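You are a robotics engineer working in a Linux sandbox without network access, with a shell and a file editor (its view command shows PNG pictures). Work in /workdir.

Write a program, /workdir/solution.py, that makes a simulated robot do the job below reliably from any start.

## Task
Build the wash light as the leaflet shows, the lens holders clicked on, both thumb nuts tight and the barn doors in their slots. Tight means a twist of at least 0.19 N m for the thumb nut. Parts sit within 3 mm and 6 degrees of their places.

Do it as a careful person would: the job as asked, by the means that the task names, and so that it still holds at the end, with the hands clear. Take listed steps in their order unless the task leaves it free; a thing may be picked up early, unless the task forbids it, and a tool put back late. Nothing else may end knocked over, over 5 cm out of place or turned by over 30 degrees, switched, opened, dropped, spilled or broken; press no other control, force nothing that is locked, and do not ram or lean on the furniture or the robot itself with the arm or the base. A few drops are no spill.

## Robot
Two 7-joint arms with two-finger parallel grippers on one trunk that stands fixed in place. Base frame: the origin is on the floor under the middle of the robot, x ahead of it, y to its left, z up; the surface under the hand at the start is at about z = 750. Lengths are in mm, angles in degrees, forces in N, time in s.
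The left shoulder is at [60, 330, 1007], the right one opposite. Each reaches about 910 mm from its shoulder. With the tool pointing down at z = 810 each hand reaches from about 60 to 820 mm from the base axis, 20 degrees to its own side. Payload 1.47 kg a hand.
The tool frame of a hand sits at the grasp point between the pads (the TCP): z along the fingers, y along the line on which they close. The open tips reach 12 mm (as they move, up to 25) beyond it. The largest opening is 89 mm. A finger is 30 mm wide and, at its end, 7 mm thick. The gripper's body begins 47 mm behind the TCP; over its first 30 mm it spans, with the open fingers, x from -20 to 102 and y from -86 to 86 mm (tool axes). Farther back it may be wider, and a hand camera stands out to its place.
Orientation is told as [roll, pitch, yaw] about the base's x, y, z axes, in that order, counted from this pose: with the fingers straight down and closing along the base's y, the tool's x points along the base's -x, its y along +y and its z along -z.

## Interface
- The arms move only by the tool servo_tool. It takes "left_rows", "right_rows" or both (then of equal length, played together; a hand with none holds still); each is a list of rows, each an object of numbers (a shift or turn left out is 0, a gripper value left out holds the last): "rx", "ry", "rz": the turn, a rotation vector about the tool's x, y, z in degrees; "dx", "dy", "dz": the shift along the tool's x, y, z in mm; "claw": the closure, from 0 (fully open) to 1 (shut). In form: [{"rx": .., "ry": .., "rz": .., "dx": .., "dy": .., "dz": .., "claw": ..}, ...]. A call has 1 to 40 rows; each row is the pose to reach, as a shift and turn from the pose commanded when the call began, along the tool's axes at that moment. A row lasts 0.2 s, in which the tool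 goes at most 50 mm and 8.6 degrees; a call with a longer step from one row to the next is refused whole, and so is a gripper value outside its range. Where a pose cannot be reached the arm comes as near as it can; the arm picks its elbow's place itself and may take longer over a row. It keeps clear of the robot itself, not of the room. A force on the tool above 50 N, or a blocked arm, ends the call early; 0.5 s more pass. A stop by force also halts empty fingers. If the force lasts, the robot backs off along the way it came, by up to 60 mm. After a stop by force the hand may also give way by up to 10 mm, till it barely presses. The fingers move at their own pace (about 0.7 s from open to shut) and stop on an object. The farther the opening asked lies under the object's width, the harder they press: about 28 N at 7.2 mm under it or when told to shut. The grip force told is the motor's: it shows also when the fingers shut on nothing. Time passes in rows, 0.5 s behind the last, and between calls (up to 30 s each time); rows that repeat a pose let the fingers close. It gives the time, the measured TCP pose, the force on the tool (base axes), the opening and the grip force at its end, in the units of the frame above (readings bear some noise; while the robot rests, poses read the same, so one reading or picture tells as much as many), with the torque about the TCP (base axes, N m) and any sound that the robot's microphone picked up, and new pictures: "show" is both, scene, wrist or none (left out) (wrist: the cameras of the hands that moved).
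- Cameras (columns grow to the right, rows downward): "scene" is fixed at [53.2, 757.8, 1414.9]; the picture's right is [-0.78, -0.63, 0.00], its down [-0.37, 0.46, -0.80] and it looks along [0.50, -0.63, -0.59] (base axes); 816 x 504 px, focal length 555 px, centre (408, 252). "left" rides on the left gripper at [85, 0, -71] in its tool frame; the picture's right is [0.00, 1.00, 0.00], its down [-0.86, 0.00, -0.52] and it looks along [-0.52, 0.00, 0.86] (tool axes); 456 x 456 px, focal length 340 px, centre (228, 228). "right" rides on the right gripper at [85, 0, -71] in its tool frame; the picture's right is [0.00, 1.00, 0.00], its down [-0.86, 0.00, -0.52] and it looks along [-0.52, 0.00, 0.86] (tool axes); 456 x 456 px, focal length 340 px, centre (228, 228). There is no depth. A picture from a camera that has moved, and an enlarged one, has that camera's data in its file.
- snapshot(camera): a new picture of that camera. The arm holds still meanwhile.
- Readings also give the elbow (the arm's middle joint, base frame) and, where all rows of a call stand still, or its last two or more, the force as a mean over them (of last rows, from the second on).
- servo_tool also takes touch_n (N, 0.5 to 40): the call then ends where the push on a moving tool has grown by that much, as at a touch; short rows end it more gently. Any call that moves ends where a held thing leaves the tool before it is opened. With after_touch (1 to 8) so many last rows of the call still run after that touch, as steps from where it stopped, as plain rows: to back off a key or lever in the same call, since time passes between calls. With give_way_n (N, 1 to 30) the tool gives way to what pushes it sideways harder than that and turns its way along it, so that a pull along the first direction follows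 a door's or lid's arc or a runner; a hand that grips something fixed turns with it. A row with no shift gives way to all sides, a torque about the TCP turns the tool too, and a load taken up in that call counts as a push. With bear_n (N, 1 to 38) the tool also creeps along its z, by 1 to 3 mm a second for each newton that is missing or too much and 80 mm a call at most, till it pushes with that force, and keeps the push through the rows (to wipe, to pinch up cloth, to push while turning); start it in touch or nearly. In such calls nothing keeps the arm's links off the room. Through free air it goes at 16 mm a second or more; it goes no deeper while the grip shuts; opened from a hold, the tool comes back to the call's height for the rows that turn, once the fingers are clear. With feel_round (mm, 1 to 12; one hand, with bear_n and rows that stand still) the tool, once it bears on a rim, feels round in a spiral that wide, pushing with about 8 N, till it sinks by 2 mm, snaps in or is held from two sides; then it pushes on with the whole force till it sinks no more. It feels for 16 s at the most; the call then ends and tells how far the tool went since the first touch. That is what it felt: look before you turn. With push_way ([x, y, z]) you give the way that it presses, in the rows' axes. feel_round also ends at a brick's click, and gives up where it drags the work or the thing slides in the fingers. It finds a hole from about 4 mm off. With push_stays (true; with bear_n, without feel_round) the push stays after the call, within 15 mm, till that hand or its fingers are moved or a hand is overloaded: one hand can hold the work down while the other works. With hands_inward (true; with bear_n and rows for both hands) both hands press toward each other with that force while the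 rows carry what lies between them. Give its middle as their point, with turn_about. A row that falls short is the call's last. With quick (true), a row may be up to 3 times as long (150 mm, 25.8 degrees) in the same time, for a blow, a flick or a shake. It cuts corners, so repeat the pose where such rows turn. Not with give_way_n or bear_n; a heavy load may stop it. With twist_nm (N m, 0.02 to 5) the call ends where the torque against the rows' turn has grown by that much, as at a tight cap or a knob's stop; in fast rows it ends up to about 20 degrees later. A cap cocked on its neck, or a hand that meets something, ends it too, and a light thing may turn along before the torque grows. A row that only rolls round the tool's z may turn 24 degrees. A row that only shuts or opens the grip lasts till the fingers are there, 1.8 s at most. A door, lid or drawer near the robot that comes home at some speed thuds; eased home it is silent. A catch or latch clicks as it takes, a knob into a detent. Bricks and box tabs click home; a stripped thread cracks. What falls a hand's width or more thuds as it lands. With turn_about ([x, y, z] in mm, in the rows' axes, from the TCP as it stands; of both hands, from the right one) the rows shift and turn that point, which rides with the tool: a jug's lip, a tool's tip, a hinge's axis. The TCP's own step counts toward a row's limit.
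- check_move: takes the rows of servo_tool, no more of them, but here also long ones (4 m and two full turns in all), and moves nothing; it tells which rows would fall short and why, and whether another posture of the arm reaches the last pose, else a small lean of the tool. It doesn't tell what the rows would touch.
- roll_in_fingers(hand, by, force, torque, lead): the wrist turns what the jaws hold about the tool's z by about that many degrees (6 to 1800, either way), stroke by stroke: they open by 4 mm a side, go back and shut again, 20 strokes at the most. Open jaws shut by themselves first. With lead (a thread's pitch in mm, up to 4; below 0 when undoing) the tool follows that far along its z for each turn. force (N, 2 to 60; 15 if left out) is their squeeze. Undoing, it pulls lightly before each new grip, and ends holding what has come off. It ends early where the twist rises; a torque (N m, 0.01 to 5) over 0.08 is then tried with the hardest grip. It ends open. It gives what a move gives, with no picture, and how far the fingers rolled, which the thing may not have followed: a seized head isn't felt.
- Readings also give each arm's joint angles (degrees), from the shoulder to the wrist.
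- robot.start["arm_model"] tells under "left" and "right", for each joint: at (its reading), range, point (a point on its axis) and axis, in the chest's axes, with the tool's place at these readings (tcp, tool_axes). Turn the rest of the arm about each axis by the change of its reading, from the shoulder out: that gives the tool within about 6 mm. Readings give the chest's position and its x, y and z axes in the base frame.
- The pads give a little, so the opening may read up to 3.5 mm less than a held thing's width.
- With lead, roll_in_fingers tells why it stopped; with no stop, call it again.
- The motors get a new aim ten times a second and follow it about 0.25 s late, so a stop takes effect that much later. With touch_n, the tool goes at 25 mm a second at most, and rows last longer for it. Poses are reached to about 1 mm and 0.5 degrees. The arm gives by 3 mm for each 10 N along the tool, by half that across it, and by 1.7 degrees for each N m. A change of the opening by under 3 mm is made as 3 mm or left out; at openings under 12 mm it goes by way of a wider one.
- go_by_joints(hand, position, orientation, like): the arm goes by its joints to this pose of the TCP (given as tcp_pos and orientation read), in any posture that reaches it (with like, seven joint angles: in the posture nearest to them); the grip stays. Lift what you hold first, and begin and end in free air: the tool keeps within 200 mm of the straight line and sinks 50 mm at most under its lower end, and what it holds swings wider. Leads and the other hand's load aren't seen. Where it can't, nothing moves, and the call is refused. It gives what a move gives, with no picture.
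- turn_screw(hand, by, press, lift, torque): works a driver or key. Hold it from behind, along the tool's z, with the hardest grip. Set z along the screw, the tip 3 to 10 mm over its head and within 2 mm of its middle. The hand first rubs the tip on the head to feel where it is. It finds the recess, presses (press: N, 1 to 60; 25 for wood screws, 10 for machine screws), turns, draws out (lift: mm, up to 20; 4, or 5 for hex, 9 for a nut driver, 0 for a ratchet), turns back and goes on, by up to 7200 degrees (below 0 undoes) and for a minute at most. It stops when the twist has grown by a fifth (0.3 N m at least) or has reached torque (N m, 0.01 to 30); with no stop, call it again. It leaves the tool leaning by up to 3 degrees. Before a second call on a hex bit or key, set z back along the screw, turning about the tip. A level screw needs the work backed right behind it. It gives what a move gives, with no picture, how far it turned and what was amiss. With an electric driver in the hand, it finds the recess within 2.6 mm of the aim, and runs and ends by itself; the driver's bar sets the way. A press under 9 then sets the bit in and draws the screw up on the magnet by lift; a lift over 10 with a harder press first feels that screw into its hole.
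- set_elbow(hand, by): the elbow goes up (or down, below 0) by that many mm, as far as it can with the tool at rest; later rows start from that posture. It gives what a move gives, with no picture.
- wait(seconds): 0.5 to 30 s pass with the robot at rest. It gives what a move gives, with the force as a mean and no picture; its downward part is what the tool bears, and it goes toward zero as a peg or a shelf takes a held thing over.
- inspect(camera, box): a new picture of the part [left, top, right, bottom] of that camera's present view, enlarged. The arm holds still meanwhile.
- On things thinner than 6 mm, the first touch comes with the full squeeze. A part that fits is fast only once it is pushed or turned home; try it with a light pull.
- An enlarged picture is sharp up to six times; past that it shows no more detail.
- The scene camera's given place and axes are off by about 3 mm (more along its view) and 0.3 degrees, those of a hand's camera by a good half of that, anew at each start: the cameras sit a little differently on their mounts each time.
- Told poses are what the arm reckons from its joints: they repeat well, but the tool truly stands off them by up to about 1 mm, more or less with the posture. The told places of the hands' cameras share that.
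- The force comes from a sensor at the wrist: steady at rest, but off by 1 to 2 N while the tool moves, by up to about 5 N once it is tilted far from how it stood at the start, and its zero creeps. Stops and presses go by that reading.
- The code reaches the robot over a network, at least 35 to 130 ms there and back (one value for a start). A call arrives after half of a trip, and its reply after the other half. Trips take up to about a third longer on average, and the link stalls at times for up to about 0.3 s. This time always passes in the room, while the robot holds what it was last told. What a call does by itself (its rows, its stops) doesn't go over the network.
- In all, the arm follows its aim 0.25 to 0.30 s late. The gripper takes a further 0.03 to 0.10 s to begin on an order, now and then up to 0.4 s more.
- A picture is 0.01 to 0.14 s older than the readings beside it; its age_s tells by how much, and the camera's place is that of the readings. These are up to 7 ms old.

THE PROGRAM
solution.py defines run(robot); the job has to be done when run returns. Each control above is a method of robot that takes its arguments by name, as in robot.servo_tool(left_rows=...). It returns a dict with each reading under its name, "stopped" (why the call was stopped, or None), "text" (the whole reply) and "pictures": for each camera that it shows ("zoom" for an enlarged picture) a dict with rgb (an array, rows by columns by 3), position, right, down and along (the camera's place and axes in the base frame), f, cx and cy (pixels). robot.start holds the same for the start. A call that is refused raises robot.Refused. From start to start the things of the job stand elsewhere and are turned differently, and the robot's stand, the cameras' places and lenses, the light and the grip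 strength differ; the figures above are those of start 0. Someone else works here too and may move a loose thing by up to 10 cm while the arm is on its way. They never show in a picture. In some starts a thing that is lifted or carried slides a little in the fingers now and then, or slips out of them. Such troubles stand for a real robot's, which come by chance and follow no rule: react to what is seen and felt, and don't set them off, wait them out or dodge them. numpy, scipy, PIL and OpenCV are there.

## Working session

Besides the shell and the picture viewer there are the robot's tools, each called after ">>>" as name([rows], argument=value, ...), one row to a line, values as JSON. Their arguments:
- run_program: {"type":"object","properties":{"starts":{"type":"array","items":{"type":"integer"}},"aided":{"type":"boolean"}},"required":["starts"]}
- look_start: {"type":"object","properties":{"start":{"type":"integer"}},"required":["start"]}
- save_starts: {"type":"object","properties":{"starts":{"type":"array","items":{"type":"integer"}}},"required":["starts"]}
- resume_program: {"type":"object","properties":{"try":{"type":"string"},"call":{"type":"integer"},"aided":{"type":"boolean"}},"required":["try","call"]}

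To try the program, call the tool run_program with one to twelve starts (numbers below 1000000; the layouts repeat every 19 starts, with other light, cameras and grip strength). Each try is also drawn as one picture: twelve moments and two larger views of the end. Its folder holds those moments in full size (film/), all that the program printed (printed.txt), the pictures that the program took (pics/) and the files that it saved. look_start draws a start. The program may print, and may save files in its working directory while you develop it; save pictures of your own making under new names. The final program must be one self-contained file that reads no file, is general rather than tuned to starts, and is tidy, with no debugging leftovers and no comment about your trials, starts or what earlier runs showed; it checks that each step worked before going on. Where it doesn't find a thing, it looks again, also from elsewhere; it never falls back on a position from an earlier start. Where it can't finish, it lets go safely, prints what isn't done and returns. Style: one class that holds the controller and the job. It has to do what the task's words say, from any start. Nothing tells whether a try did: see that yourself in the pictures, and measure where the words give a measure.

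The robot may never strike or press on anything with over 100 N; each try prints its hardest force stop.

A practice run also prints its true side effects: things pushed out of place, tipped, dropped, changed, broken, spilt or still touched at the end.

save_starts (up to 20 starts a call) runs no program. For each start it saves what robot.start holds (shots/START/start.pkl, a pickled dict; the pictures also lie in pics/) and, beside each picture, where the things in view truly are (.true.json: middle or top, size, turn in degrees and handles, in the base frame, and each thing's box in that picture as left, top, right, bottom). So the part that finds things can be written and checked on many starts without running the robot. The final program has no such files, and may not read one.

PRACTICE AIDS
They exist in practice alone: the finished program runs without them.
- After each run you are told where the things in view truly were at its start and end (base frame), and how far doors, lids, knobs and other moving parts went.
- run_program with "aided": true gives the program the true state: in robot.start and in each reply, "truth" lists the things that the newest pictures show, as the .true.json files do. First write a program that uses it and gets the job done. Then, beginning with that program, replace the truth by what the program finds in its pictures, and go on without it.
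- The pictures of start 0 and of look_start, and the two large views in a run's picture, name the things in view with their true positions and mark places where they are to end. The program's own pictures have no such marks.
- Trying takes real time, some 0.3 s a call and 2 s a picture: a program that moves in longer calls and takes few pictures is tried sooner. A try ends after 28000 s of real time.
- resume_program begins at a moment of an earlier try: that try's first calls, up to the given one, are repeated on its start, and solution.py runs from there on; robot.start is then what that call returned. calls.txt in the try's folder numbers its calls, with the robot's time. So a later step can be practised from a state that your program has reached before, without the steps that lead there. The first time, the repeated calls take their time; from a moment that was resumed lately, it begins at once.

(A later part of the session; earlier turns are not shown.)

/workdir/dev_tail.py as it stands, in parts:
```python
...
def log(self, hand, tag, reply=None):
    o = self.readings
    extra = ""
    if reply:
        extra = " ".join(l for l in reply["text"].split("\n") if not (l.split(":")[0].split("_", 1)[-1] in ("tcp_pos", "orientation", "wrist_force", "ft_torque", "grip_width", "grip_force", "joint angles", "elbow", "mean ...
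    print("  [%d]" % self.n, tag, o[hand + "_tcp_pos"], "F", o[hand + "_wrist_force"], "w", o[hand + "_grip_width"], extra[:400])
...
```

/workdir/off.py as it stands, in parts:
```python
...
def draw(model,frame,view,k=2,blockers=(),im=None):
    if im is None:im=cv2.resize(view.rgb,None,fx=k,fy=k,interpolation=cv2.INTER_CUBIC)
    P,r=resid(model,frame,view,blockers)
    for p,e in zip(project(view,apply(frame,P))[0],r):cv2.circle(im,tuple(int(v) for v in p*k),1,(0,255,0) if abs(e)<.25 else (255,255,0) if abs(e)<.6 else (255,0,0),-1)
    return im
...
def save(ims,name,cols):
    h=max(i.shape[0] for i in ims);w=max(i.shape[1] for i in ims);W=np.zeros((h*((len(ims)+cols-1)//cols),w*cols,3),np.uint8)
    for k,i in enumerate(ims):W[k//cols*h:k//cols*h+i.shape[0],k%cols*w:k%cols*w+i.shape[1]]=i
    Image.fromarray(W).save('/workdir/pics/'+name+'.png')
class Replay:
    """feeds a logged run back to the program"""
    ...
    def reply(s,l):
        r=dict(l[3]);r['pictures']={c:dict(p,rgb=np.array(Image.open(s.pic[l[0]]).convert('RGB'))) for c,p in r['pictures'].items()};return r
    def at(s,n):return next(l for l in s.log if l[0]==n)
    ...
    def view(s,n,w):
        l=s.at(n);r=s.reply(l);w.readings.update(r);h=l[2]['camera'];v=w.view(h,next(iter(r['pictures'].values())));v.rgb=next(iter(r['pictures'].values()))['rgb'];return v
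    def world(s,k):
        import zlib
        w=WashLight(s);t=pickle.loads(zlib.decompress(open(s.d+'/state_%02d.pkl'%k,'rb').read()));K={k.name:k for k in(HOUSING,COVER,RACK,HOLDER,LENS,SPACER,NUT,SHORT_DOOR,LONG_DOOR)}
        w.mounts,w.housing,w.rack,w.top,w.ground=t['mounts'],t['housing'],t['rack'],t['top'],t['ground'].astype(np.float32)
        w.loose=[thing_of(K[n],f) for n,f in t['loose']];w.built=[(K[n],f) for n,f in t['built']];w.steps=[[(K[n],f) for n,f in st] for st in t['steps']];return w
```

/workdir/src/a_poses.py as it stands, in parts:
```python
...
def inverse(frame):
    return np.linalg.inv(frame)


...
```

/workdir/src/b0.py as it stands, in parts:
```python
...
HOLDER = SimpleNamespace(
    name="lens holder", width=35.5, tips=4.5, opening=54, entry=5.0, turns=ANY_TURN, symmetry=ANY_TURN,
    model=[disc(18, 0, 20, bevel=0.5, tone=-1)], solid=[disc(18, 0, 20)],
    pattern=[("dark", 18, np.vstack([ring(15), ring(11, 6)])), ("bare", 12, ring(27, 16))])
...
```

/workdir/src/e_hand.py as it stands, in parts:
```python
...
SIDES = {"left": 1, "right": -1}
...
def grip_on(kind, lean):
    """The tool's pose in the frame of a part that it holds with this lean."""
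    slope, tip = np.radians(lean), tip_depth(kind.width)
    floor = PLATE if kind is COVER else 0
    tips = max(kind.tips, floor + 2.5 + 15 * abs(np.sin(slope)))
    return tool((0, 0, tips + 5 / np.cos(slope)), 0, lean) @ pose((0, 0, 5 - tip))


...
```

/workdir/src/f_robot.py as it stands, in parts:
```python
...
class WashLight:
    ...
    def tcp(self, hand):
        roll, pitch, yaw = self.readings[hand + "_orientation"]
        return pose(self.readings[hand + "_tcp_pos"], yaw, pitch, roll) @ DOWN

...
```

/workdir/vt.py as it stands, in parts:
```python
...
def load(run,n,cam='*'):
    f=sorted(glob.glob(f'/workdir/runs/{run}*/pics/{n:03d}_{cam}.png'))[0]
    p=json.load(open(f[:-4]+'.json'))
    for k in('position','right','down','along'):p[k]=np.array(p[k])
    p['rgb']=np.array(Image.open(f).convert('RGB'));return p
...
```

>>> run_program(starts=[19,27], aided=true)

```text
start 19: the program ran to its end; ended at 218 s after 105 calls; force stops 0; side effects: none; picture: runs/011_start19/film.png
truly, at the start (base frame, mm): wash light housing middle [483.0, 92.0, 800.0], turned -85.0 degrees; frosted lens middle [355.0, 81.0, 758.0], turned -22.0 degrees; frosted lens middle [397.0, -218.0, 758.0], turned 162.0 degrees; frosted lens middle [670.0, 52.0, 758.0], turned 176.0 degrees; frosted lens middle [454.0, -59.0, 758.0], turned -159.0 degrees; front cover middle [601.0, 320.0, 774.0], turned 94.0 degrees; cover spacer middle [429.0, -125.0, 765.0], turned -96.0 degrees; cover spacer middle [376.0, -158.0, 765.0], turned -136.0 degrees; long barn door middle [685.0, -187.0, 800.0], turned -68.0 degrees; long barn door middle [648.0, -202.0, 800.0], turned -68.0 degrees; short barn door middle [610.0, -217.0, 800.0], turned -68.0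 degrees; short barn door middle [573.0, -232.0, 800.0], turned -68.0 degrees; lens holder middle [719.0, 335.0, 760.0], turned -72.0 degrees; lens holder middle [499.0, 466.0, 760.0], turned -122.0 degrees; lens holder middle [394.0, 269.0, 760.0], turned 105.0 degrees; lens holder middle [383.0, 430.0, 760.0], turned -67.0 degrees
truly, at the end (base frame, mm): wash light housing middle [483.0, 92.0, 800.0], turned -85.0 degrees; frosted lens middle [355.0, 81.0, 758.0], turned -22.0 degrees; frosted lens middle [670.0, 52.0, 758.0], turned 176.0 degrees; frosted lens middle [454.0, -59.0, 758.0], turned -159.0 degrees; front cover middle [601.0, 320.0, 774.0], turned 94.0 degrees; cover spacer middle [429.0, -125.0, 765.0], turned -96.0 degrees; cover spacer middle [376.0, -158.0, 765.0], turned -136.0 degrees; long barn door middle [685.0, -187.0, 800.0], turned -68.0 degrees; long barn door middle [648.0, -202.0, 800.0], turned -68.0 degrees; short barn door middle [610.0, -217.0, 800.0], turned -68.0 degrees; short barn door middle [573.0, -232.0, 800.0], turned -68.0 degrees; lens holder middle [499.0, 123.0, 816.0], turned 97.0 degrees; lens holder middle [504.0, 65.0, 816.0], turned 108.0 degrees; lens holder middle [441.0, 117.0, 816.0], turned 125.0 degrees; lens holder middle [446.0, 60.0, 816.0], turned -177.0 degrees; thumb nut middle [394.0, -76.0, 760.0], turned -45.0 degrees
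.21  0.03] 0.95 339 [0.03 0.03 0.07 0.04]
mark 1 call 59 t 130.6
1 lens holder left [497. 466.] 0 165 120
  spot [-0.4 -0.2] 1.0 99
  [63] grip [496.7, 465.4, 779.3] F [-0.1, -0.3, -0.3] w 35.3 
  held [-0.71  1.86  0.64 -0.02 -0.    0.  ] 0.95 82
  held [ 1.08 -1.66  3.    0.36  0.    0.  ] 0.91 77
  work [ 0.38  0.4  -0.13 -0.01] 0.94 265 [0.04 0.03 0.07 0.05]
  [69] down 0.2 off [-0.8  0.1] [504.0, 64.9, 838.9] F [0.1, 0.0, 0.1] w 35.3 
   [70] servo_tool stopped=None heard=snap
  [70] bear [505.1, 66.0, 834.7] F [-0.1, 2.0, 18.8] w 35.3 heard: snap
  end -4.0
  work [-0.13 -0.18 -0.1   0.05] 0.9 391 [0.03 0.03 0.07 0.05]
mark 2 call 73 t 156.6
2 lens holder left [392. 268.] 0 60 165
  spot [ 0.  -0.1] 0.96 95
  [77] grip [392.3, 268.9, 778.5] F [0.0, -0.4, -0.1] w 34.9 
  held [-1.1   0.63  0.76  0.05 -0.    0.  ] 1.0 79
  held [-0.51  0.81  0.34 -0.05 -0.   -0.  ] 0.96 79
  work [-0.2   0.19  0.03 -0.  ] 0.95 261 [0.04 0.04 0.08 0.05]
  [83] down 0.5 off [-0.1  0.2] [440.9, 115.9, 835.8] F [0.0, 0.2, 0.4] w 34.9 
   [84] servo_tool stopped=None heard=snap
  [84] bear [441.0, 116.4, 834.4] F [-1.0, 1.6, 20.1] w 34.9 heard: snap
  end -0.9
  work [-0.3  -0.16 -0.3   0.03] 0.97 421 [0.03 0.04 0.08 0.04]
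mark 3 call 87 t 180.1
3 lens holder left [718. 335.] 0 330 225
  spot [ 0.7 -0.8] 0.99 98
  [92] grip [718.1, 334.4, 779.2] F [-0.4, -0.2, -0.2] w 34.9 
  held [-0.18 -1.91  0.28 -0.03  0.    0.  ] 0.91 77
  held [ 0.4   1.28 -0.79 -0.07 -0.   -0.  ] 0.47 38
  work [0.2  0.11 0.07 0.03] 0.94 307 [0.04 0.04 0.08 0.04]
  [99] down 4.2 off [-1.2 -1. ] [498.6, 122.1, 838.3] F [-0.1, -0.1, -0.1] w 34.9 
   [100] servo_tool stopped=None heard=snap
  [100] bear [499.5, 122.7, 834.2] F [0.1, 1.9, 19.6] w 34.9 heard: snap
  end 0.1
  work [-0.14 -0.04 -0.1   0.01] 0.95 470 [0.04 0.03 0.07 0.04]
mark 4 call 103 t 212.6
4 lens left [ 398. -217.] 0 135 255
Traceback (most recent call last):
  File "solution.py", line 1113, in run
    EXPERIMENT(w)
    ~~~~~~~~~~^^^
  File "solution.py", line 1118, in EXPERIMENT
    w.build()
    ~~~~~~~^^
  File "solution.py", line 1055, in build
    self.fetch(choice)
    ~~~~~~~~~~^^^^^^^^
  File "solution.py", line 930, in fetch
    self.travel(hand, shifted(thing.frame @ grip, (0, 0, self.LOOK)), kind.opening)
    ~~~~~~~~~~~^^^^^^^^^^^^^^^^^^^^^^^^^^^^^^^^^^^^^^^^^^^^^^^^^^^^^^^^^^^^^^^^^^^^
  File "solution.py", line 727, in travel
    raise Setback("the arm does not get there")
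<run_path>.Setback: the arm does not get there

start 27: the program ran to its end; ended at 199 s after 89 calls; force stops 0; side effects: none; picture: runs/011_start27/film.png
truly, at the start (base frame, mm): wash light housing middle [565.0, -62.0, 800.0], turned 90.0 degrees; frosted lens middle [442.0, -364.0, 758.0], turned -148.0 degrees; frosted lens middle [459.0, -206.0, 758.0], turned -101.0 degrees; frosted lens middle [309.0, 110.0, 758.0], turned -156.0 degrees; frosted lens middle [372.0, -121.0, 758.0], turned 176.0 degrees; front cover middle [592.0, 280.0, 774.0], turned 104.0 degrees; cover spacer middle [328.0, -28.0, 765.0], turned -44.0 degrees; cover spacer middle [409.0, -52.0, 765.0], turned -5.0 degrees; long barn door middle [639.0, -291.0, 800.0], turned -89.0 degrees; long barn door middle [599.0, -292.0, 800.0], turned -89.0 degrees; short barn door middle [557.0, -292.0, 800.0], turned -89.0 degrees; short barn door middle [517.0, -293.0, 800.0], turned -89.0 degrees; lens holder middle [269.0, 242.0, 760.0], turned -45.0 degrees; lens holder middle [439.0, 273.0, 760.0], turned -90.0 degrees; lens holder middle [563.0, 98.0, 760.0], turned -70.0 degrees; lens holder middle [425.0, 147.0, 760.0], turned 28.0 degrees
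truly, at the end (base frame, mm): wash light housing middle [564.0, -62.0, 800.0], turned 90.0 degrees; frosted lens middle [442.0, -364.0, 758.0], turned -148.0 degrees; frosted lens middle [459.0, -206.0, 758.0], turned -101.0 degrees; frosted lens middle [309.0, 110.0, 758.0], turned -156.0 degrees; frosted lens middle [372.0, -121.0, 758.0], turned 176.0 degrees; front cover middle [592.0, 280.0, 774.0], turned 104.0 degrees; cover spacer middle [328.0, -28.0, 765.0], turned -44.0 degrees; cover spacer middle [409.0, -52.0, 765.0], turned -5.0 degrees; long barn door middle [639.0, -291.0, 800.0], turned -89.0 degrees; long barn door middle [599.0, -292.0, 800.0], turned -89.0 degrees; short barn door middle [557.0, -292.0, 800.0], turned -89.0 degrees; short barn door middle [517.0, -293.0, 800.0], turned -89.0 degrees; lens holder middle [604.0, -90.0, 816.0], turned -45.0 degrees; lens holder middle [546.0, -33.0, 816.0], turned -1.0 degrees; lens holder middle [604.0, -33.0, 816.0], turned 141.0 degrees; lens holder middle [425.0, 147.0, 760.0], turned 28.0 degrees
), ('lens', 459, -207), ('lens', 441, -366), ('lens', 370, -120), ('spacer', 331, -30), ('spacer', 410, -53), ('mb nut', 336, 302), ('mb nut', 280, 1)]
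mark 0 call 43 t 101.3
0 lens holder right [272. 241.] 0 255 165
  spot [-2.5 -0. ] 1.0 99
  [49] grip [268.9, 240.7, 778.1] F [-0.1, 0.3, -0.6] w 36.0 
  held [ 0.27  0.67 -1.33 -0.15 -0.    0.  ] 1.0 80
  held [-0.08 -0.11 -0.01 -0.04  0.   -0.  ] 1.0 80
  work [-1.28  0.9   0.48  0.16] 1.0 159 [0.04 0.07 0.09 0.06]
  [55] down 1.2 off [-0.1 -0. ] [604.7, -92.2, 835.3] F [-0.1, 0.1, 0.1] w 36.0 
   [56] servo_tool stopped=None heard=snap
  [56] bear [604.9, -92.0, 830.7] F [0.1, 0.5, 18.1] w 36.0 heard: snap
  end -3.4
   [58] servo_tool stopped=None heard=pop
  work [-0.58  0.45 -0.11 -0.13] 0.98 316 [0.03 0.06 0.08 0.05]
mark 1 call 59 t 141.1
1 lens holder right [565.  97.] 0 255 15
   [60] servo_tool stopped=None heard=snap
  spot [-1.6 -0.1] 0.97 96
  [64] grip [563.2, 96.6, 779.0] F [0.0, 0.3, -0.3] w 35.6 
  held [ 0.54  0.92 -0.81 -0.06 -0.    0.  ] 0.7 57
  held [ 1.56 -0.95 -0.39 -0.11  0.   -0.  ] 0.96 77
  work [ 0.69 -0.24  0.12 -0.11] 0.94 219 [0.04 0.05 0.08 0.06]
  [70] down 0.9 off [0.4 0.5] [604.6, -32.1, 836.0] F [-0.4, 0.3, 0.1] w 35.6 
   [71] servo_tool stopped=None heard=snap
  [71] bear [604.5, -31.5, 830.8] F [-2.4, 0.3, 20.1] w 35.6 heard: snap
  end -4.3
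  work [-0.14 -0.01  0.01  0.05] 0.95 360 [0.03 0.05 0.07 0.05]
mark 2 call 74 t 167.6
2 lens holder left [443. 272.] 0 105 105
  spot [-0.9 -0.3] 0.95 94
  [79] grip [440.8, 270.9, 778.4] F [0.3, 0.0, 0.1] w 34.7 
  held [-0.53 -0.8   0.19 -0.03  0.    0.  ] 1.0 81
  held [-0.14  2.54 -0.23 -0.08 -0.   -0.  ] 0.99 78
  work [ 1.97 -1.41 -0.83  0.03] 0.96 346 [0.03 0.03 0.06 0.04]
  [85] down 0.5 off [-0.2  0.4] [549.4, -33.3, 835.4] F [-0.5, 0.1, 2.9] w 34.7 
   [86] servo_tool stopped=None heard=snap
  [86] bear [549.0, -33.2, 834.1] F [0.1, -0.3, 19.0] w 34.7 heard: snap
  end -0.8
  work [-0.51  0.27  0.43 -0.15] 0.87 408 [0.03 0.03 0.07 0.04]
mark 3 call 89 t 198.8
Traceback (most recent call last):
  File "solution.py", line 1113, in run
    EXPERIMENT(w)
    ~~~~~~~~~~^^^
  File "solution.py", line 1118, in EXPERIMENT
    w.build()
    ~~~~~~~^^
  File "solution.py", line 1050, in build
    print(len(self.built), kind.name, choice.hand, choice.thing.frame[:2, 3].round(), choice.lean, choice.turn, choice.put)  #DEV
                                      ^^^^^^^^^^^
AttributeError: 'NoneType' object has no attribute 'hand'
```

```bash
cd /workdir && head -14 runs/011_start19/printed.txt | cut -c1-420; head -3 runs/011_start27/printed.txt | cut -c1-420; cat > lg.py <<'E'
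import sys,pickle,glob,numpy as np
from scipy.spatial.transform import Rotation as R
d=glob.glob('runs/'+sys.argv[1]+'*')[0];L=pickle.load(open(d+'/log.pkl','rb'));a,b=map(int,sys.argv[2:4])
for n,c,arg,r in L:
    if a<=n<=b and c!='start':
        h=arg.get('hand') or arg.get('camera') or [k for k in arg if k.endswith('rows')][0][:-5]
        rows=arg.get(h+'_rows',[]);o={k:v for k,v in arg.items() if not k.endswith('rows') and k not in('push_way','camera','hand')}
        if h=='scene':continue
        print(n,c[:5],h[0],len(rows),[round(v,1) for v in rows[-1].values()] if rows else '',o or '',r[h+'_tcp_pos'],r[h+'_orientation'],'F',r[h+'_wrist_force'],'w',r[h+'_grip_width'],'t',r['clock'],(r['stopped'] or '')[:60],r.get('heard') or '')
E
python3 lg.py 011_start27 50 60; python3 lg.py 011_start19 62 72;  python3 lg.py 011_start19 104 105
```

```text
calib right [ 0.86  1.21  1.34  0.02 -0.72 -0.98  0.93 -0.08 -0.11  0.16] 1.0
calib left [-2.84 -1.09  0.08  0.05  1.41  1.94  1.99 -0.12 -0.17 -0.09] 1.0
stock [('n door', 576, -231), ('n door', 613, -216), ('n door', 650, -201), ('n door', 687, -186), ('cover', 599, 319), ('holder', 382, 429), ('holder', 497, 466), ('holder', 392, 268), ('holder', 718, 335), ('lens', 355, 82), ('lens', 398, -217), ('lens', 668, 54), ('lens', 453, -60), ('spacer', 376, -158), ('spacer', 427, -126), ('mb nut', 395, -76), ('mb nut', 292, 30)]
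mark 0 call 44 t 101.5
0 lens holder left [382. 429.] 0 285 255
  spot [-0.1  0.2] 0.85 84
  [49] grip [380.8, 428.9, 778.8] F [-0.4, -0.5, 0.3] w 35.7 
  held [-0.86 -1.64  0.48  0.02 -0.    0.  ] 0.97 85
  held [ 0.8   1.57  0.3   0.02 -0.   -0.  ] 0.52 44
  work [-0.09 -0.33 -0.39 -0.01] 1.0 202 [0.03 0.04 0.08 0.05]
  [55] down 3.2 off [-0.6  0.1] [445.8, 58.8, 838.5] F [0.2, 0.3, 0.0] w 35.7 
   [56] servo_tool stopped=None heard=snap
  [56] bear [446.6, 59.8, 832.1] F [-0.6, 0.3, 18.4] w 35.3 heard: snap
  end -3.2
calib right [ 2.85  0.37  1.34 -0.03 -2.22 -1.19  3.84 -0.   -0.06 -0.14] 1.0
calib left [ 0.18  0.81  0.87 -0.01  0.27  0.09  1.3  -0.04 -0.15  0.02] 0.98
stock [('n door', 519, -294), ('n door', 559, -293), ('n door', 599, -293), ('n door', 639, -292), ('cover', 594, 279), ('holder', 272, 241), ('holder', 565, 97), ('holder', 443, 272), ('lens', 313, 108), ('lens', 459, -207), ('lens', 441, -366), ('lens', 370, -120), ('spacer', 331, -30), ('spacer', 410, -53), ('mb nut', 336, 302), ('mb nut', 280, 1)]
50 servo r 6 [0.0, -0.0, -25.0, 0.0, -0.0, 0.0]  [268.7, 240.9, 803.7] [-0.1, 0.0, -104.9] F [-0.5, 0.5, -0.7] w 36.0 t 126.5  
62 servo l 14 [-0.5, -0.0, 64.6, 0.2, 0.2, -0.2] {'touch_n': 6} [497.1, 465.4, 779.6] [-0.2, 0.0, 165.2] F [0.2, -0.2, 0.0] w 54.0 t 139.5  
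63 servo l 1 [1.0]  [496.7, 465.4, 779.3] [-0.2, 0.0, 165.2] F [-0.1, -0.3, -0.3] w 35.3 t 140.6  
64 servo l 5 [-0.0, -0.1, -25.0, 0.0, -0.0, -0.0]  [497.5, 465.6, 804.4] [-0.3, 0.0, 165.2] F [0.0, -0.1, -0.2] w 35.3 t 142.2  
104 servo l 19 [142.3, 326.3, 20.9, 0.0, 0.1, 5.3, 0.4]  [456.4, -110.4, 855.0] [0.2, -0.3, 136.4] F [0.2, -0.1, -0.6] w 54.0 t 217.2  
105 servo l 4 [31.4, 117.8, 8.2, 0.2, 0.3, 1.4]  [456.6, -109.7, 855.2] [0.0, -0.3, 136.4] F [0.1, -0.2, -0.3] w 54.0 t 218.0  Traceback (most recent call last):
  File "/workdir/lg.py", line 9, in <module>
    print(n,c[:5],h[0],len(rows),[round(v,1) for v in rows[-1].values()] if rows else '',o or '',r[h+'_tcp_pos'],r[h+'_orientation'],'F',r[h+'_wrist_force'],'w',r[h+'_grip_width'],'t',r['clock'],(r['stopped'] or '')[:60],r.get('heard') or '')
                                                                                                 ~^^^^^^^^^^^^^^
KeyError: 'right_tcp_pos'
Traceback (most recent call last):
  File "/workdir/lg.py", line 9, in <module>
    print(n,c[:5],h[0],len(rows),[round(v,1) for v in rows[-1].values()] if rows else '',o or '',r[h+'_tcp_pos'],r[h+'_orientation'],'F',r[h+'_wrist_force'],'w',r[h+'_grip_width'],'t',r['clock'],(r['stopped'] or '')[:60],r.get('heard') or '')
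                                                                                                 ~^^^^^^^^^^^^^^
KeyError: 'left_tcp_pos'
```

```bash
cd /workdir && cat > t4.py <<'E'
exec(open('off.py').read())
ims=[]
for run,ns in(('011_start19',(65,67,94,97)),('011_start27',(51,53,59,83))):
    R=Replay(run);w=R.world(1)
    for n in ns:
        if R.at(n)[1]!='snapshot':print(n,'no');continue
        v=R.view(n,w);fr=v.tcp@inverse(grip_on(HOLDER,0))
        im=draw(HOLDER.model,fr,v,3);ims.append(im[480:1200,384:984]);print(n,R.at(n)[3]['pictures'][v.hand]['age_s'])
save([cv2.resize(i,None,fx=.75,fy=.75,interpolation=cv2.INTER_AREA) for i in ims],'a',4)
E
python3 t4.py
```

```text
65 0.042
67 0.036
94 0.036
97 0.047
51 0.13
53 0.111
59 0.127
83 0.109
```

View /workdir/pics/a.png

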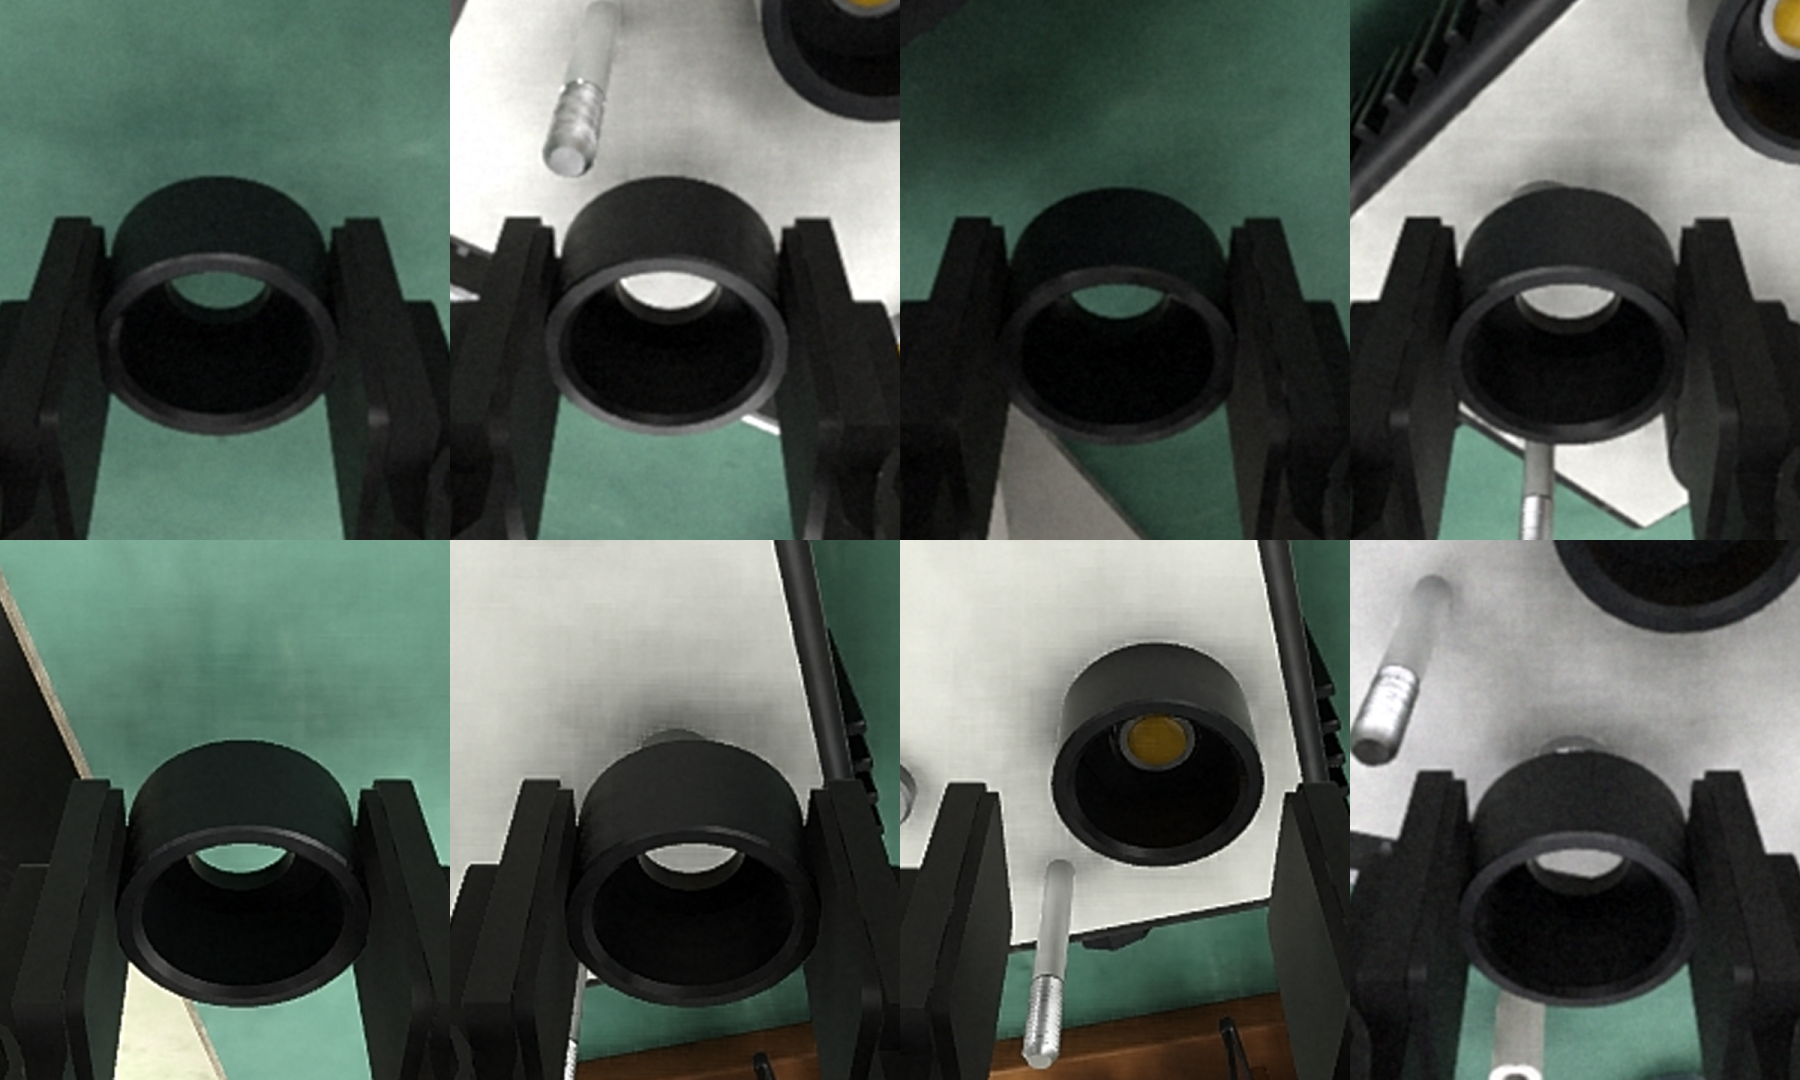

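```bash
cd /workdir && python3 - <<'E'
s=open('lg.py').read()
s=s.replace("        if h=='scene':continue\n","        if h+'_tcp_pos' not in r:print(n,c,h,r.get('clock'),r.get('heard') or '');continue\n")
open('lg.py','w').write(s)
s=open('off.py').read()
s=s.replace("l=s.at(n);r=s.reply(l);w.readings.update(r);","l=s.at(n);r=s.reply(l);[w.readings.update(m[3]) for m in s.log if m[0]<=n];")
open('off.py','w').write(s)
E
cat > t4.py <<'E'
exec(open('off.py').read())
for run in('011_start19','011_start27'):
    R=Replay(run);w=R.world(1)
    for h in SIDES:
        p=R.start['pictures'][h];cam=np.eye(4);cam[:3]=np.stack([p['right'],p['down'],p['along'],p['position']],1);print(h,(inverse(w.tcp(h))@cam)[:3,3],p['f'],p['cx'],p['cy'])
    for l in R.log:
        if l[1]=='snapshot' and 44<l[0]<75:
            v=R.view(l[0],w);print(l[0],v.hand,(inverse(v.tcp)@v.told)[:3,3],end=' | ')
    print(R.log[2][3].keys())
E
python3 t4.py; python3 lg.py 011_start27 52 60; python3 lg.py 011_start19 66 72
```

```text
left [ 86.7   -1.38 -70.  ] 340.0 228.0 228.0
right [ 85.9   0.  -71.2] 340.0 228.0 228.0
47 left [ 84.34  -2.04 -69.81] | 51 left [ 84.22  -1.94 -70.05] | 53 left [ 83.72   1.73 -69.68] | 59 left [ 83.66   1.73 -70.33] | 61 left [ 83.86   1.64 -70.29] | 65 left [ 83.9    1.67 -69.81] | 67 left [ 86.76   0.11 -69.95] | 73 left [ 87.42  -0.15 -69.91] | dict_keys(['stopped', 'text', 'clock', 'left_tcp_pos', 'left_orientation', 'left_wrist_force', 'left_mean force', 'left_ft_torque', 'left_grip_width', 'left_grip_force', 'left_joint angles', 'left_elbow', 'right_tcp_pos', 'right_orientation', 'right_wrist_force', 'right_mean force', 'right_ft_torque', 'right_grip_width', 'right_grip_force', 'right_joint angles', 'right_elbow', "left joints allow a turn about the tool's z of", 'chest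 position', 'chest axes', 'truth', 'pictures'])
left [ 83.28  -1.05 -70.05] 340.0 228.0 228.0
right [ 84.9  -0.7 -71. ] 340.0 228.0 228.0
47 right [ 84.4    0.61 -71.3 ] | 51 right [ 84.71   0.51 -71.5 ] | 53 right [ 84.47   0.5  -71.31] | 59 right [ 84.72  -0.   -71.51] | 62 right [ 84.43   1.1  -70.8 ] | 66 right [ 84.54   0.72 -71.11] | 68 right [ 85.83  -0.14 -71.2 ] | 74 right [ 85.88  -0.14 -71.25] | dict_keys(['stopped', 'text', 'clock', 'left_tcp_pos', 'left_orientation', 'left_wrist_force', 'left_mean force', 'left_ft_torque', 'left_grip_width', 'left_grip_force', 'left_joint angles', 'left_elbow', 'right_tcp_pos', 'right_orientation', 'right_wrist_force', 'right_mean force', 'right_ft_torque', 'right_grip_width', 'right_grip_force', 'right_joint angles', 'right_elbow', "left joints allow a turn about the tool's z of", 'chest position', 'chest axes', 'truth', 'pictures'])
52 servo r 26 [-236.1, 411.7, -47.7, 0.0, 0.1, -0.0]  [606.7, -93.3, 850.4] [0.0, 0.2, -104.8] F [0.0, 0.2, -0.4] w 36.0 t 132.4  
53 snapshot right None 
54 servo r 2 [0.6, -2.1, 7.3, 0.1, -0.0, -0.1]  [604.9, -91.7, 842.9] [0.0, 0.2, -104.8] F [-0.3, 0.1, -0.2] w 36.0 t 133.6  
55 servo r 7 [-0.5, 0.0, 10.3, 0.1, -0.0, -0.1] {'touch_n': 4} [604.7, -92.2, 835.3] [0.0, 0.2, -104.8] F [-0.1, 0.1, 0.1] w 36.0 t 135.6 stopped in row 7 (right hand): the force on the tool changed 
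56 servo r 12 [0.0] {'bear_n': 20, 'give_way_n': 2} [604.9, -92.0, 830.7] [0.2, 0.7, -104.9] F [0.1, 0.5, 18.1] w 36.0 t 138.6  snap
57 servo r 1 [0.5]  [604.9, -92.1, 830.7] [0.2, 0.7, -104.9] F [-0.1, 0.1, -0.2] w 41.9 t 140.1  
58 servo r 2 [0.5, 0.2, -45.0, 0.0, 0.0, 0.0]  [601.0, -93.3, 861.6] [-0.4, 0.2, -104.9] F [0.0, -0.3, -0.7] w 41.9 t 141.1  pop
59 snapshot right None 
60 servo r 13 [174.2, -83.3, 18.7, -0.4, -0.2, 0.1, 0.4]  [564.2, 97.3, 845.0] [0.1, -0.1, -104.5] F [-0.2, 0.2, -0.6] w 53.9 t 144.9  snap
66 servo l 24 [108.6, 388.4, -50.5, -0.1, 0.6, 129.8]  [502.2, 62.2, 853.8] [-0.3, 0.1, 35.4] F [0.1, 0.1, -0.4] w 35.3 t 147.7  
67 snapshot left None 
68 servo l 2 [-2.3, 1.2, 6.1, -0.1, -0.4, 0.1]  [503.8, 64.2, 847.9] [-0.1, -0.3, 35.3] F [-0.3, 0.0, -0.5] w 35.3 t 148.8  
69 servo l 8 [0.3, 0.4, 10.7, 0.1, -0.0, -0.1] {'touch_n': 4} [504.0, 64.9, 838.9] [-0.1, -0.3, 35.3] F [0.1, 0.0, 0.1] w 35.3 t 151.2 stopped in row 8 (left hand): the force on the tool changed  
70 servo l 12 [0.0] {'bear_n': 20, 'give_way_n': 2} [505.1, 66.0, 834.7] [-0.3, -0.3, 35.3] F [-0.1, 2.0, 18.8] w 35.3 t 154.2  snap
71 servo l 1 [0.5]  [505.0, 65.9, 834.7] [-0.3, -0.3, 35.3] F [0.2, -0.2, 0.1] w 41.2 t 155.6  
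72 servo l 2 [-0.2, -0.2, -45.0, -0.0, -0.0, -0.0]  [502.5, 69.7, 869.0] [0.1, -0.2, 35.4] F [-0.1, 0.2, -0.3] w 41.2 t 156.6  
```

```bash
cd /workdir; ls; wc -l src/*; cat build.py; cat dev_tail.py
```

```text
build.py
dev0.py
dev1.py
dev2.py
dev_tail.py
geo1.py
geo2.py
geo3.py
geo4.py
geo5.py
geo6.py
lg.py
mont.py
montage.py
off.py
pics
runs
shots
solution.py
src
start0
t1.py
t2.py
t3.py
t4.py
vt.py
   17 src/a_head.py
   50 src/a_poses.py
  116 src/b0.py
  179 src/c_vision.py
   95 src/d_find.py
  167 src/e_hand.py
  274 src/f_robot.py
  164 src/g_job.py
 1062 total
"""python3 build.py final | dev [state file] [experiment file]"""
import sys,glob,base64,re
src=''.join(open(f).read() for f in sorted(glob.glob('/workdir/src/*.py')))
if sys.argv[1]=='final':
    src=''.join(l for l in src.splitlines(True) if '#DEV' not in l)
else:
    src+=open('/workdir/dev_tail.py').read()
    st=[a for a in sys.argv[2:] if a.endswith('.pkl')]
    src+='STATE=%r\n'%(base64.b64encode(open(st[0],'rb').read()).decode() if st else None)
    for a in sys.argv[2:]:
        if a.endswith('.py'):src+=open(a).read()
open('/workdir/solution.py','w').write(src);compile(src,'s','exec');print(len(src.splitlines()),'lines')


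import pickle, base64, time, traceback
np.set_printoptions(precision=2, suppress=True, linewidth=200)
KINDS = {k.name: k for k in (HOUSING, COVER, RACK, HOLDER, LENS, SPACER, NUT, SHORT_DOOR, LONG_DOOR)}
_call = WashLight.call
def call(self, control, **a):
    self.n = getattr(self, "n", 0) + 1
    r = _call(self, control, **a)
    if r.get("stopped") and "touch_n" not in a or r.get("heard"):
        print("   [%d] %s stopped=%s heard=%s" % (self.n, control, r.get("stopped"), r.get("heard")))
    if "truth" in r and control == "snapshot":
        self.truth = r["truth"]
    LOG.append((self.n, control, a, slim(r)))
    return r
LOG = []
def slim(r):
    r = dict(r)
    r["pictures"] = {c: {k: v for k, v in p.items() if k != "rgb"} for c, p in (r.get("pictures") or {}).items()}
    return r
WashLight.call = call
def log(self, hand, tag, reply=None):
    o = self.readings
    extra = ""
    if reply:
        extra = " ".join(l for l in reply["text"].split("\n") if not (l.split(":")[0].split("_", 1)[-1] in ("tcp_pos", "orientation", "wrist_force", "ft_torque", "grip_width", "grip_force", "joint angles", "elbow", "mean force") or l.startswith(("clock", "chest", "left joints allow", "right joints allow", "stops so far"))))
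    print("  [%d]" % self.n, tag, o[hand + "_tcp_pos"], "F", o[hand + "_wrist_force"], "w", o[hand + "_grip_width"], extra[:400])
WashLight.log = log
def mark(self):
    state = dict(mounts=self.mounts, housing=self.housing, rack=self.rack, parked=self.parked, floor=self.floor,
                 loose=[(t.kind.name, t.frame) for t in self.loose], built=[(k.name, f) for k, f in self.built], steps=[[(k.name, f) for k, f in st] for st in self.steps], n=getattr(self, "n", 0),
                 top=self.top, ground=self.ground.astype(np.int16))
    import zlib
    open("state_%02d.pkl" % len(self.built), "wb").write(zlib.compress(pickle.dumps(state)))
    print("mark", len(self.built), "call", state["n"], "t", self.readings["clock"])
WashLight.mark = mark
def restore(w, blob):
    import zlib
    s = pickle.loads(zlib.decompress(base64.b64decode(blob)))
    w.mounts, w.housing, w.rack, w.parked, w.floor, w.top, w.n = s["mounts"], s["housing"], s["rack"], s["parked"], s["floor"], s["top"], s["n"]
    w.ground = s["ground"].astype(np.float32)
    w.loose = [thing_of(KINDS[n], f) for n, f in s["loose"]]
    w.built = [(KINDS[n], f) for n, f in s["built"]]
    w.steps = [[(KINDS[n], f) for n, f in st] for st in s["steps"]]
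def run(robot):
    w = WashLight(robot)
    LOG.append((0, "start", STATE, slim(robot.start)))
    if STATE:
        restore(w, STATE)
    try:
        EXPERIMENT(w)
    except Exception:
        print(traceback.format_exc()[-1200:])
    pickle.dump(LOG, open("log.pkl", "wb"))
def EXPERIMENT(w):
    w.build()
```

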